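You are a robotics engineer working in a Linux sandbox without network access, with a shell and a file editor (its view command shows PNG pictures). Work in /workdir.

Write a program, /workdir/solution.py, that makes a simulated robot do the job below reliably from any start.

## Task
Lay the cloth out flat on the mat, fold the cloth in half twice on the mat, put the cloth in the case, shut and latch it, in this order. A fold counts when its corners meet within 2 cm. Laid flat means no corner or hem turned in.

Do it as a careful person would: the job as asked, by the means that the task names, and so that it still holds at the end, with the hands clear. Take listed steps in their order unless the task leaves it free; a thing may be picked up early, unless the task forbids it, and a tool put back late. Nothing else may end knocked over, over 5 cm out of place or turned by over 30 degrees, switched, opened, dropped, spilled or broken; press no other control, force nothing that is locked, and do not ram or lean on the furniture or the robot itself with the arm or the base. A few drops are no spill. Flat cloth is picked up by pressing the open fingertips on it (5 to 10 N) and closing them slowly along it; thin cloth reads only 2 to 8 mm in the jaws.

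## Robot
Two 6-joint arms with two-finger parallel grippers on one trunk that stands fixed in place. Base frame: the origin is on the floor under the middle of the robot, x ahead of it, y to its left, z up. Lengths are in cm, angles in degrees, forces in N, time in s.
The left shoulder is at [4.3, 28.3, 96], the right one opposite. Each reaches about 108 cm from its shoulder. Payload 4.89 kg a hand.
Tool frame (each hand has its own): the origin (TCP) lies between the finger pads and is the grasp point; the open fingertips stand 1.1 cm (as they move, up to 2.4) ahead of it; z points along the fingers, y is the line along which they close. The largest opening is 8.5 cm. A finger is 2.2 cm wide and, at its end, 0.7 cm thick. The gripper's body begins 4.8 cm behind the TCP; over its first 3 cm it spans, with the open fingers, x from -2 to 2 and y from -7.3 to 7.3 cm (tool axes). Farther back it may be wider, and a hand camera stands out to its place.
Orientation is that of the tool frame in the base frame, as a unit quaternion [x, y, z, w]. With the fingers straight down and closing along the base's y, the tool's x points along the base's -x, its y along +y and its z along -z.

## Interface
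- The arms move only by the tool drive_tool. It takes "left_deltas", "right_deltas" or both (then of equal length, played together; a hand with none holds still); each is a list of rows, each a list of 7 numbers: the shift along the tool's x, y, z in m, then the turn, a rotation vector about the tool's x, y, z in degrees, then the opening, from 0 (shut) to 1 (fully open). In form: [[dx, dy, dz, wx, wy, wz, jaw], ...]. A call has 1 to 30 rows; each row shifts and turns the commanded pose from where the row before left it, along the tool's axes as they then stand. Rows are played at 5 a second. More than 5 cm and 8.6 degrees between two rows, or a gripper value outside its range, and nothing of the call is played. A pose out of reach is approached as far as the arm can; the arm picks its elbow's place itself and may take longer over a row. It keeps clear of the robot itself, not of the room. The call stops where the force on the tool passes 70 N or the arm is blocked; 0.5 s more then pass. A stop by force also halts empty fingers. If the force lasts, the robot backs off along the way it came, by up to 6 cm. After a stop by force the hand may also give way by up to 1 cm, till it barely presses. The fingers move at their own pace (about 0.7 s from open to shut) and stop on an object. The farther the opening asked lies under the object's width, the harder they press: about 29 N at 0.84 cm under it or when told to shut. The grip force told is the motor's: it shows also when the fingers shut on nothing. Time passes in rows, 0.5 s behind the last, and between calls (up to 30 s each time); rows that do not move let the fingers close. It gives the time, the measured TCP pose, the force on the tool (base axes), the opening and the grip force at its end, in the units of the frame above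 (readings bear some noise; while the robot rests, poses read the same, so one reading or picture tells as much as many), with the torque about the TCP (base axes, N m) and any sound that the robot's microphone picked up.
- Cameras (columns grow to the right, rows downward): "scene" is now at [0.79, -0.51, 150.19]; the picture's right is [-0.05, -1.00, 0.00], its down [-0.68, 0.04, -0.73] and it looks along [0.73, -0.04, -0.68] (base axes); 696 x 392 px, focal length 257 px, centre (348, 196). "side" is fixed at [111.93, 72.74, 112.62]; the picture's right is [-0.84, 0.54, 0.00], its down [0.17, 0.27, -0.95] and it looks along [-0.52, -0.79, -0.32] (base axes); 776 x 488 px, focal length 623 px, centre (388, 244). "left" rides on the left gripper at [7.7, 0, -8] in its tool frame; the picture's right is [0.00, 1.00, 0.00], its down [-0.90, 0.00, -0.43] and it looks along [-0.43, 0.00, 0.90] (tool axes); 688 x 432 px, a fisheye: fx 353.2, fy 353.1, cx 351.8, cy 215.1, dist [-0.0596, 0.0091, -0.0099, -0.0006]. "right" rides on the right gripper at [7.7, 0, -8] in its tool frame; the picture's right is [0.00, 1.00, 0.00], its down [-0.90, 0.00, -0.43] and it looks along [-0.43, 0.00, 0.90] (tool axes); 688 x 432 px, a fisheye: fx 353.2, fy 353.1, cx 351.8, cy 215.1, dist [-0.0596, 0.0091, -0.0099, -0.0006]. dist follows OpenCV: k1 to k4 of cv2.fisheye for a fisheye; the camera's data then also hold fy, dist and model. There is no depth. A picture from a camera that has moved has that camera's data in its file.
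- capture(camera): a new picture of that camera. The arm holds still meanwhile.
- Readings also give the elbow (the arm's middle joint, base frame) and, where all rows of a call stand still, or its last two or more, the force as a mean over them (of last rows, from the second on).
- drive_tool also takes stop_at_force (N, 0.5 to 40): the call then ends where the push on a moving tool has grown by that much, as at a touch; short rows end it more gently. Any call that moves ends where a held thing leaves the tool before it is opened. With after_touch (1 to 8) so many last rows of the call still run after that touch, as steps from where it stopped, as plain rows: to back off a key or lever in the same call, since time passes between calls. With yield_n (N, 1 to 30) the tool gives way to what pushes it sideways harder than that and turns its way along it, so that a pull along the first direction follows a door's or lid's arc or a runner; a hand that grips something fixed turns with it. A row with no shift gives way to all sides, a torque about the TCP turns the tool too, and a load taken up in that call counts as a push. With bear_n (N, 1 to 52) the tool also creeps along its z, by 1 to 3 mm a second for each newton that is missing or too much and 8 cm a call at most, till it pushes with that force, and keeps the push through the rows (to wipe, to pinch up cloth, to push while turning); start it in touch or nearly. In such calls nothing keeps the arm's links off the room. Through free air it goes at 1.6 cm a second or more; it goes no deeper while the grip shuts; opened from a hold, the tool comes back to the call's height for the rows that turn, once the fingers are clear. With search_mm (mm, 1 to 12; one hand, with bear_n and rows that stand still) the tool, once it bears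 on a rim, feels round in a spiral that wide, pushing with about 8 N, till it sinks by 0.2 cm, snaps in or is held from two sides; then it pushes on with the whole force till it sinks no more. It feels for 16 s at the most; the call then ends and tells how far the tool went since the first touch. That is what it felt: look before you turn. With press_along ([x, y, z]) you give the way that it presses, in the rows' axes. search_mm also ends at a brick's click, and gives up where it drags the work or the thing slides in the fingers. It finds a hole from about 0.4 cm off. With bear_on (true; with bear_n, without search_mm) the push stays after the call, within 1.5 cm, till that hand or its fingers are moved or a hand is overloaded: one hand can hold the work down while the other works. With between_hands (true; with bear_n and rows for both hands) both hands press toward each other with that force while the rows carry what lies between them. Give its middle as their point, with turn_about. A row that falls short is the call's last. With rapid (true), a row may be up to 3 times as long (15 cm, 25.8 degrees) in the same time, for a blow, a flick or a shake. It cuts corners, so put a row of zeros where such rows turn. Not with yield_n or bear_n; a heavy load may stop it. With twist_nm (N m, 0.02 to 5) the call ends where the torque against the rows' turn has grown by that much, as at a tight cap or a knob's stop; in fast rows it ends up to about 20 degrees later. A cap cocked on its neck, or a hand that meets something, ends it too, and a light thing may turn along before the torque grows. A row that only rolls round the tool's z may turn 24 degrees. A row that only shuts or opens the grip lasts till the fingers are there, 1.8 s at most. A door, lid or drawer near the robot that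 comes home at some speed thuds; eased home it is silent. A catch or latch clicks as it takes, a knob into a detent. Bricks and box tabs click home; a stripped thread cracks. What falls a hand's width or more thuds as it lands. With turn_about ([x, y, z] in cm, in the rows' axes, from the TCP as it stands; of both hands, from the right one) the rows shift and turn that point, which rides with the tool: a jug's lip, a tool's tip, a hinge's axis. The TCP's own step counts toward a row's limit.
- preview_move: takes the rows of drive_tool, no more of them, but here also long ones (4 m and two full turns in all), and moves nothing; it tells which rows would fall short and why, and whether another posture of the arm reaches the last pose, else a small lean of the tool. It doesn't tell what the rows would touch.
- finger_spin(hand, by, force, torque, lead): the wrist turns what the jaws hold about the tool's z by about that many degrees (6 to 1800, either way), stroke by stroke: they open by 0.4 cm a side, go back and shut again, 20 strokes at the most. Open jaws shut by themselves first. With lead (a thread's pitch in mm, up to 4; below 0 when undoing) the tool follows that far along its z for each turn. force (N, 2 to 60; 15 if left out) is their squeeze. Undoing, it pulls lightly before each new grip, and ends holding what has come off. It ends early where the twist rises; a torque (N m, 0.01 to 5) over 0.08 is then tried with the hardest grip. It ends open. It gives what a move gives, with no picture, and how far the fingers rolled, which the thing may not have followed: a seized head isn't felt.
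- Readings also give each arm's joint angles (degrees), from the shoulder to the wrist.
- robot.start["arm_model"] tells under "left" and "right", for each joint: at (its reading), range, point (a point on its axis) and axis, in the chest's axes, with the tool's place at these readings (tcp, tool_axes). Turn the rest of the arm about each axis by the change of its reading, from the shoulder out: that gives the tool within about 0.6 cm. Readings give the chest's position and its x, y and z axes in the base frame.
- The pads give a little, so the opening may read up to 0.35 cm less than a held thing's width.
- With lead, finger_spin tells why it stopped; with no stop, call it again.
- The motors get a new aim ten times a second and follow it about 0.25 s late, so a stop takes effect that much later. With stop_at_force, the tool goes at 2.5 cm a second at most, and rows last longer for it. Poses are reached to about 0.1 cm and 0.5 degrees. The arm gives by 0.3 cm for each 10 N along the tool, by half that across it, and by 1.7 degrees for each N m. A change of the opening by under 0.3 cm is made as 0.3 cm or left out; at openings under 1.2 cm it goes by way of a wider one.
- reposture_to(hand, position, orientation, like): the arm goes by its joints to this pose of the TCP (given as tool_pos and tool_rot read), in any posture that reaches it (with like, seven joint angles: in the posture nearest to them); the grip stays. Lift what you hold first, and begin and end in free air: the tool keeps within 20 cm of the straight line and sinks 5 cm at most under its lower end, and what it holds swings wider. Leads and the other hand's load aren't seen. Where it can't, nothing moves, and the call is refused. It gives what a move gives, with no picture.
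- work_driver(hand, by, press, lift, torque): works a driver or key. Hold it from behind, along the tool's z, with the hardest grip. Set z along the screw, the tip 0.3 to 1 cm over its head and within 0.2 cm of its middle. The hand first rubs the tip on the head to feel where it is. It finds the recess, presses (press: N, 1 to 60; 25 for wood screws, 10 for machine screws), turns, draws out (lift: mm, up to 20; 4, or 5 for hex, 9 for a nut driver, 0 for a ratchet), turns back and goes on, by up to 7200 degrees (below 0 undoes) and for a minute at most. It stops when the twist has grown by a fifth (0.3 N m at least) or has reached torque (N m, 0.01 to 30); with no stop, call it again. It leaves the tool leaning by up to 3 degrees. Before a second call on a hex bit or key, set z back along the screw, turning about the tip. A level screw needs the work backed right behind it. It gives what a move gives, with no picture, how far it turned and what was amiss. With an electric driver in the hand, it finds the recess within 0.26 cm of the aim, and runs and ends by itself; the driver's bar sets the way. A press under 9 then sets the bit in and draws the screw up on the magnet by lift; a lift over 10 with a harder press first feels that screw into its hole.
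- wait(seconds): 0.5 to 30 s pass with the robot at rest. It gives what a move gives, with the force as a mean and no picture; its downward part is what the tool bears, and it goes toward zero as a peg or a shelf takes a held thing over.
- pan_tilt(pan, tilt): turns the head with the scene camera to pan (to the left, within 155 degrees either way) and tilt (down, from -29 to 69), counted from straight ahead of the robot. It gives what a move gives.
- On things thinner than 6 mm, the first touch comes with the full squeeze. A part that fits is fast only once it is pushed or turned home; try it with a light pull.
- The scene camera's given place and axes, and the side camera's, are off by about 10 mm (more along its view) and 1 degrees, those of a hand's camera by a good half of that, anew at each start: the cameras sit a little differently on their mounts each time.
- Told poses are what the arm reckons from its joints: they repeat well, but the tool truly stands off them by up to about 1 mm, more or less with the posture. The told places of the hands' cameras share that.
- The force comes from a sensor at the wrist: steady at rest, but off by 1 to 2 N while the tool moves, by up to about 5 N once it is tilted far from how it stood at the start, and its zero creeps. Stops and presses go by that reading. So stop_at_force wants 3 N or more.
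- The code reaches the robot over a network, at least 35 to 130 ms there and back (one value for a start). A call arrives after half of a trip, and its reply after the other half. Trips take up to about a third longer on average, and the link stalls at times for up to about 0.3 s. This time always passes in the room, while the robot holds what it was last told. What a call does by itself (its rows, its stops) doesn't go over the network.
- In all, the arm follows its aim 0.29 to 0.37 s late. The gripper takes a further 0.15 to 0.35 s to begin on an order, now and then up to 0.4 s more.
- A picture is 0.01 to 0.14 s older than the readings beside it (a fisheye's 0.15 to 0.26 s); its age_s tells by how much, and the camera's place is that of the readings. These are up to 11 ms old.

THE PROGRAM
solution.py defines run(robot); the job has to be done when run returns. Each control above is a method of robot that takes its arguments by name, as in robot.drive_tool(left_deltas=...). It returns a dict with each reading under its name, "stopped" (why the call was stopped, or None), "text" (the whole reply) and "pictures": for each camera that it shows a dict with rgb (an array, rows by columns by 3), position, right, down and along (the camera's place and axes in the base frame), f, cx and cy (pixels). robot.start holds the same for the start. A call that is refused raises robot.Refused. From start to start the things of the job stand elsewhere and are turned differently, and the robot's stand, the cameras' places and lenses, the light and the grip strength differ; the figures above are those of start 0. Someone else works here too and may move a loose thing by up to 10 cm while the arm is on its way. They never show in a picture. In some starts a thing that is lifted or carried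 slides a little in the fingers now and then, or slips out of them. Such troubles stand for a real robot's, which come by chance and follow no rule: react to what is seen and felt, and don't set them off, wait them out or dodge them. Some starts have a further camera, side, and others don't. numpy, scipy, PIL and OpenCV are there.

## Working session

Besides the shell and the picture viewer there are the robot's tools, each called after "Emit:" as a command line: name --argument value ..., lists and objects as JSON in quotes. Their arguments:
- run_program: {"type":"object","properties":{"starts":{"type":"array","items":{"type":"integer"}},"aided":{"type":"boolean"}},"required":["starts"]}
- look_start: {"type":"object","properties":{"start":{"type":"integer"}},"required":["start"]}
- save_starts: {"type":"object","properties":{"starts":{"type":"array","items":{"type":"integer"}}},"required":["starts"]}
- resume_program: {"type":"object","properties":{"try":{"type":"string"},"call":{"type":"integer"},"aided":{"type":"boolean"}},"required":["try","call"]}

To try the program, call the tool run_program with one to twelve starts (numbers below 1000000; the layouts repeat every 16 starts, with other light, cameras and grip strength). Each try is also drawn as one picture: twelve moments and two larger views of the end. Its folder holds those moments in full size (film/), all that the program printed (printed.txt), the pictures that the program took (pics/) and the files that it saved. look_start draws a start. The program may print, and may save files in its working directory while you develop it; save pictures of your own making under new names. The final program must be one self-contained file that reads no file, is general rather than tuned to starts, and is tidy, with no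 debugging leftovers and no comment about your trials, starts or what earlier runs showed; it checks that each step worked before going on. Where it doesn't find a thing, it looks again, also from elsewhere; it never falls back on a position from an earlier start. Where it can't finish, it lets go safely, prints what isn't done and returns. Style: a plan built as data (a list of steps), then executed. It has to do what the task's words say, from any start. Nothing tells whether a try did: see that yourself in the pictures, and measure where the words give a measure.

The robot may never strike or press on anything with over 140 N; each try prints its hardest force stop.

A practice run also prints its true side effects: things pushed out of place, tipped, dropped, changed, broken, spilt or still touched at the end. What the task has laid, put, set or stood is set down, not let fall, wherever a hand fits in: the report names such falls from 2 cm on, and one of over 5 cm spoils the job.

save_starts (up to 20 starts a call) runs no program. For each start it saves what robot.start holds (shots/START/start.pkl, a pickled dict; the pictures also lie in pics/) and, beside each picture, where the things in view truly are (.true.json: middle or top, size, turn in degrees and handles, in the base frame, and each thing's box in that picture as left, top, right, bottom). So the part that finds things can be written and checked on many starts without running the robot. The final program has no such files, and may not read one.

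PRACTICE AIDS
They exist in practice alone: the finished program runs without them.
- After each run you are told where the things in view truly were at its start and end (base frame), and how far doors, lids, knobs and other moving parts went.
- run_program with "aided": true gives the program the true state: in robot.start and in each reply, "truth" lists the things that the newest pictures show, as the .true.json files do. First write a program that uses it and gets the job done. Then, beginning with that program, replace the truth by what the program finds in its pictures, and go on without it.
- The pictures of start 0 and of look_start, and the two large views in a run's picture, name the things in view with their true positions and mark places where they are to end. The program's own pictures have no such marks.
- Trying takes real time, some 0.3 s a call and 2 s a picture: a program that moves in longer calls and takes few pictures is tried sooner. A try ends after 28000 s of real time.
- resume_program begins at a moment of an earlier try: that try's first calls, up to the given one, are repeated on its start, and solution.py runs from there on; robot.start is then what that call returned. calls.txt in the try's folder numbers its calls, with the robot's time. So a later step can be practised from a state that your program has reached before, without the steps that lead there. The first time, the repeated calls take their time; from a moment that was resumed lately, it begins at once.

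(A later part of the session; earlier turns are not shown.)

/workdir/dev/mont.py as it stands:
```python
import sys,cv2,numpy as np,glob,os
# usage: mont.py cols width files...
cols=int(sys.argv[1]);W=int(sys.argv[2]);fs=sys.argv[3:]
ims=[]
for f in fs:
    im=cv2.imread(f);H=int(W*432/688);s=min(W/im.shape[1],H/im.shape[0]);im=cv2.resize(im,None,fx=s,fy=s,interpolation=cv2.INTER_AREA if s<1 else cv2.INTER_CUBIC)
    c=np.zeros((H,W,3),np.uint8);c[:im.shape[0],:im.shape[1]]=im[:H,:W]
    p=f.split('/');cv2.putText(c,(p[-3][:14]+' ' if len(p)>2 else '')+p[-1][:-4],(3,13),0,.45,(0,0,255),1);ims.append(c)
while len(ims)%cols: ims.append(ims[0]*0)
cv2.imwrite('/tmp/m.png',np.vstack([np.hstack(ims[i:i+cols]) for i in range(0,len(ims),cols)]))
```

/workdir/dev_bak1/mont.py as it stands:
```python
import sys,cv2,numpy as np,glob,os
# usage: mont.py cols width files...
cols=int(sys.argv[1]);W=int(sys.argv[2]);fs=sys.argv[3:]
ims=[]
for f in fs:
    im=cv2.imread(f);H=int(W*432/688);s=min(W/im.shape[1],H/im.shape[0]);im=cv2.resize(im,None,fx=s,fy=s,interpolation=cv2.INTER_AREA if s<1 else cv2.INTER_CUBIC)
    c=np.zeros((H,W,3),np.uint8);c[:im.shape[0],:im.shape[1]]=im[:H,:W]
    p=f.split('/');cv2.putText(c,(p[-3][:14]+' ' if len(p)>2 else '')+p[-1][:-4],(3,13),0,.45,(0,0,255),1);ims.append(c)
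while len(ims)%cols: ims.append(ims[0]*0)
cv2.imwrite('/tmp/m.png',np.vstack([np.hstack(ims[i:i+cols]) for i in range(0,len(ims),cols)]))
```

View /tmp/m.png

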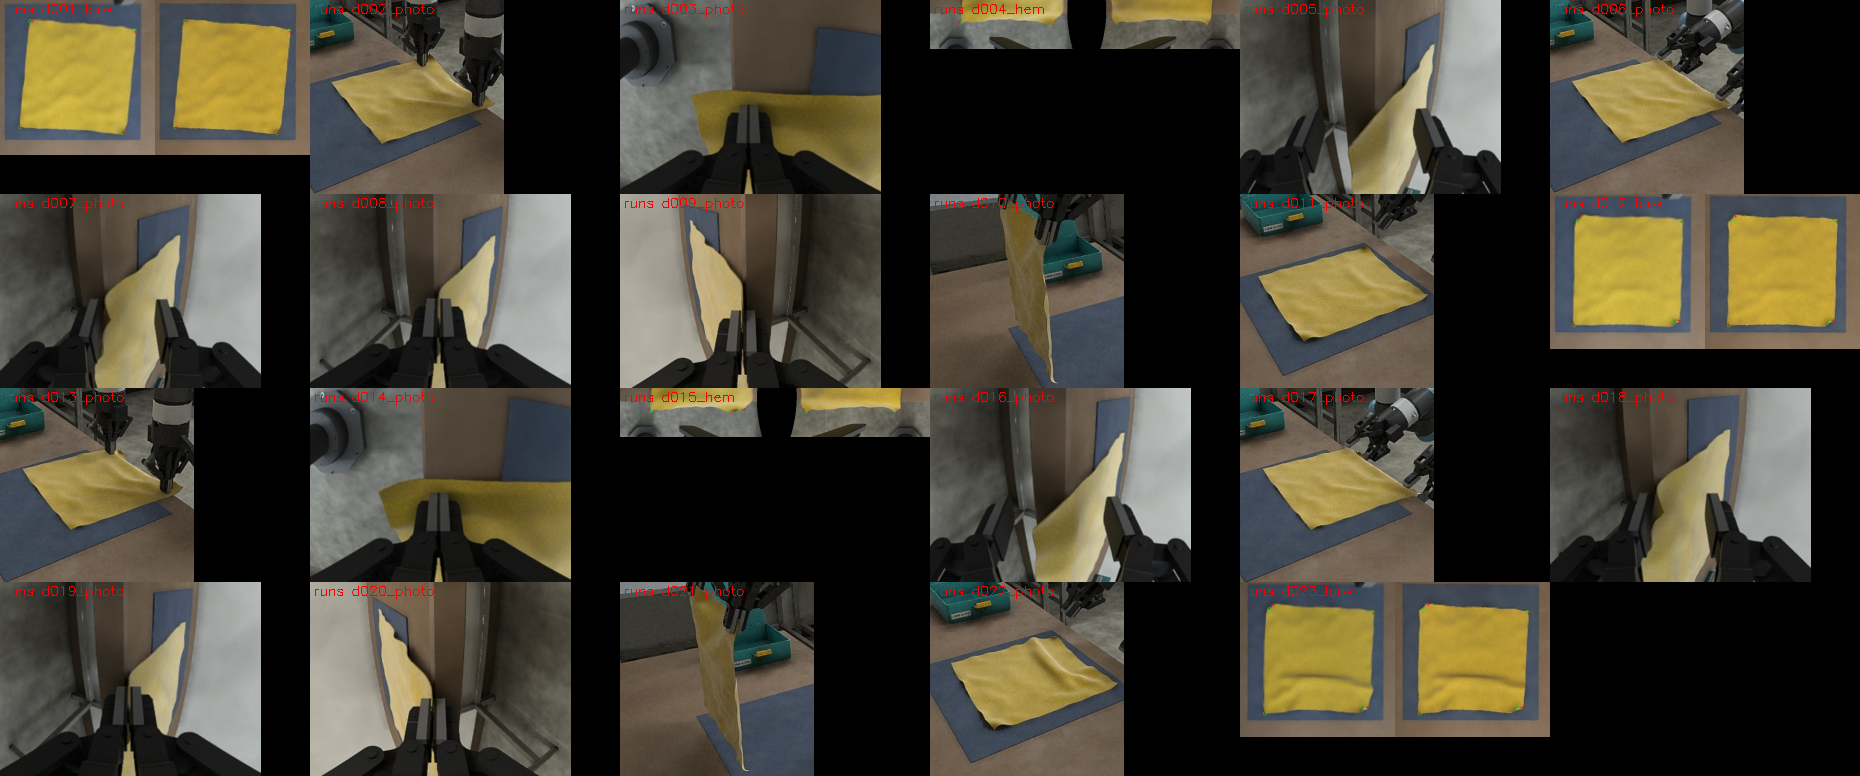

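```bash
cd /workdir && grep -n "TROUBLE" runs/075_start39/log.txt | head -3; awk '/TROUBLE/{c++} c==1' runs/075_start39/log.txt | cut -c1-200 | head -30; echo; grep -B12 -m1 "meet the other" runs/075_start40/log.txt | cut -c1-260; grep -h "TROUBLE" runs/075_*/log.txt | cut -d' ' -f3- | cut -c1-90 | sort | uniq -c
```

```text
138:[130 256s] TROUBLE the cloth is out of the left hand's reach
151:[140 273s] TROUBLE the cloth is out of the left hand's reach
164:[150 291s] TROUBLE the cloth is out of the left hand's reach
[130 256s] TROUBLE the cloth is out of the left hand's reach
[131 257s]   drive  l [ 73.2  -6.9 110.3  -0.2   5.5  -4.4] w8.52 F[ 0.3  0.4 -0.2] | r [ 49.9 -46.9 109.2   0.1   0.1   0.1] w8.52 F[1.  0.5 0.2]  
[131 257s] STEP lay the cloth out flat
[132 262s]   drive  l [ 49.9  47.  109.2  -0.1  -0.   -0.1] w8.52 F[ 0.3  0.3 -0.2] | r [ 49.9 -46.9 109.2   0.1   0.1   0.1] w8.52 F[0.3 0.6 0.2]  
[135 262s]   view scene 28
[136 268s]   drive  l [ 88.4  -3.2 110.2   0.5  23.5 -12.9] w8.52 F[-0.4  0.5 -0.6] | r [ 88.4 -29.7 110.1  -0.5   6.8   0.8] w8.52 F[0.1 0.1 0.7]  
[138 268s]   view left 29
[139 268s]   view right 30
[139 268s] TRUE cloth look [[91.2, -22.7, 75.7], [82.1, -23.4, 74.9], [86.9, -6.9, 74.3], [91.6, -1.6, 74.2]] top 78.6 d01,12,23,30,02,13=[ 9.2 17.2  7.1 21.2 16.4 23.8] open 0.27
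[139 268s] area 201
[139 268s]   saved d011_look
[139 268s] flat? [ 4.64 27.7  13.15 22.58] [28.6  23.89] gaps [1.78 0.35 2.64 0.44] hem 2.3 over 1.0
[140 273s]   drive  l [ 88.5  -3.3 110.3   0.5  23.6 -12.9] w8.52 F[-0.1  0.8 -0.3] | r [ 50.  -47.1 109.1  -0.    0.3   0.2] w8.52 F[-0.1  0.4  0.6]  

[340 676s] STRETCHED 27.7 0.2 0.23
[341 676s]   saved d038_photo
[342 682s]   drive  l [ 88.6  11.4  75.7 -90.    0.2  -0.4] w0.20 F[-1.5  0.5  1.6] | r [ 88.7 -15.6  75.6  90.2   0.2  -0.1] w0.23 F[0.  1.1 0. ]  
[343 683s]   drive  l [ 88.7  11.4  75.6 -90.    0.2  -0.4] w3.00 F[-0.8  0.8  0.6] | r [ 88.7 -15.6  75.6  90.2   0.2  -0.1] w0.23 F[-0.2  0.7 -0.2]  
[344 685s]   drive  l [ 88.7  11.4  82.7 -90.    0.2  -0.4] w3.00 F[ 0.   0.7 -0.6] | r [ 88.7 -15.6  75.6  90.2   0.2  -0.1] w0.23 F[-0.3  0.3 -0.3]  
[345 690s]   drive  l [ 73.9  14.4 110.2  -0.3  -0.1   0. ] w8.50 F[ 0.   0.9 -0.3] | r [ 88.7 -15.6  75.6  90.2   0.2  -0.1] w0.23 F[ 0.1  0.9 -0.1]  
[347 690s]   view left 63
[348 693s]   drive  l [ 71.8   2.3 110.1   0.1  -0.2   0.1] w8.50 F[-0.6  1.5  0. ] | r [ 88.7 -15.6  75.6  90.2   0.2  -0.1] w0.23 F[0.1 0.4 0.2]  
[350 693s]   view left 64
[350 693s] TRUE cloth look [[82.3, -15.0, 74.3], [74.7, -7.7, 74.3], [85.5, 12.7, 74.1], [79.9, 4.0, 76.4]] top 77.8 d01,12,23,30,02,13=[10.5 23.1 10.6 19.3 27.9 13. ] open 0.38
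[350 693s] area 281
[350 693s]   saved d039_look
[351 696s]   drive  l [78.1 -6.9 98.2 13.2  5.2 -3. ] w7.06 F[-0.3  0.8  0.4] | r [ 88.7 -15.6  75.6  90.2   0.2  -0.1] w0.23 F[ 0.   0.2 -0.3]  ['left hand out of reach, approached as far as the arm can: row 7 (row 7: the arm would meet the other arm; short b
     67 TROUBLE the cloth is out of the left hand's reach
      2 TROUBLE the cloth slipped out of the fingers
      6 TROUBLE the cloth would not lie flat
      6 TROUBLE the left hand did not get through (fell short)
      1 TROUBLE the left hand did not get through (stopped in row 14 (left hand): the held thing l
      1 TROUBLE the left hand did not get through (stopped in row 17 (left hand): the held thing l
      1 TROUBLE the left hand did not get through (stopped in row 20 (left hand): the held thing l
      1 TROUBLE the right hand did not get through (fell short)
```

```bash
cd /workdir && python3 dev/mont.py 6 320 shots/{0..35}/pics/000_scene.png
```

```text
(no output)
```

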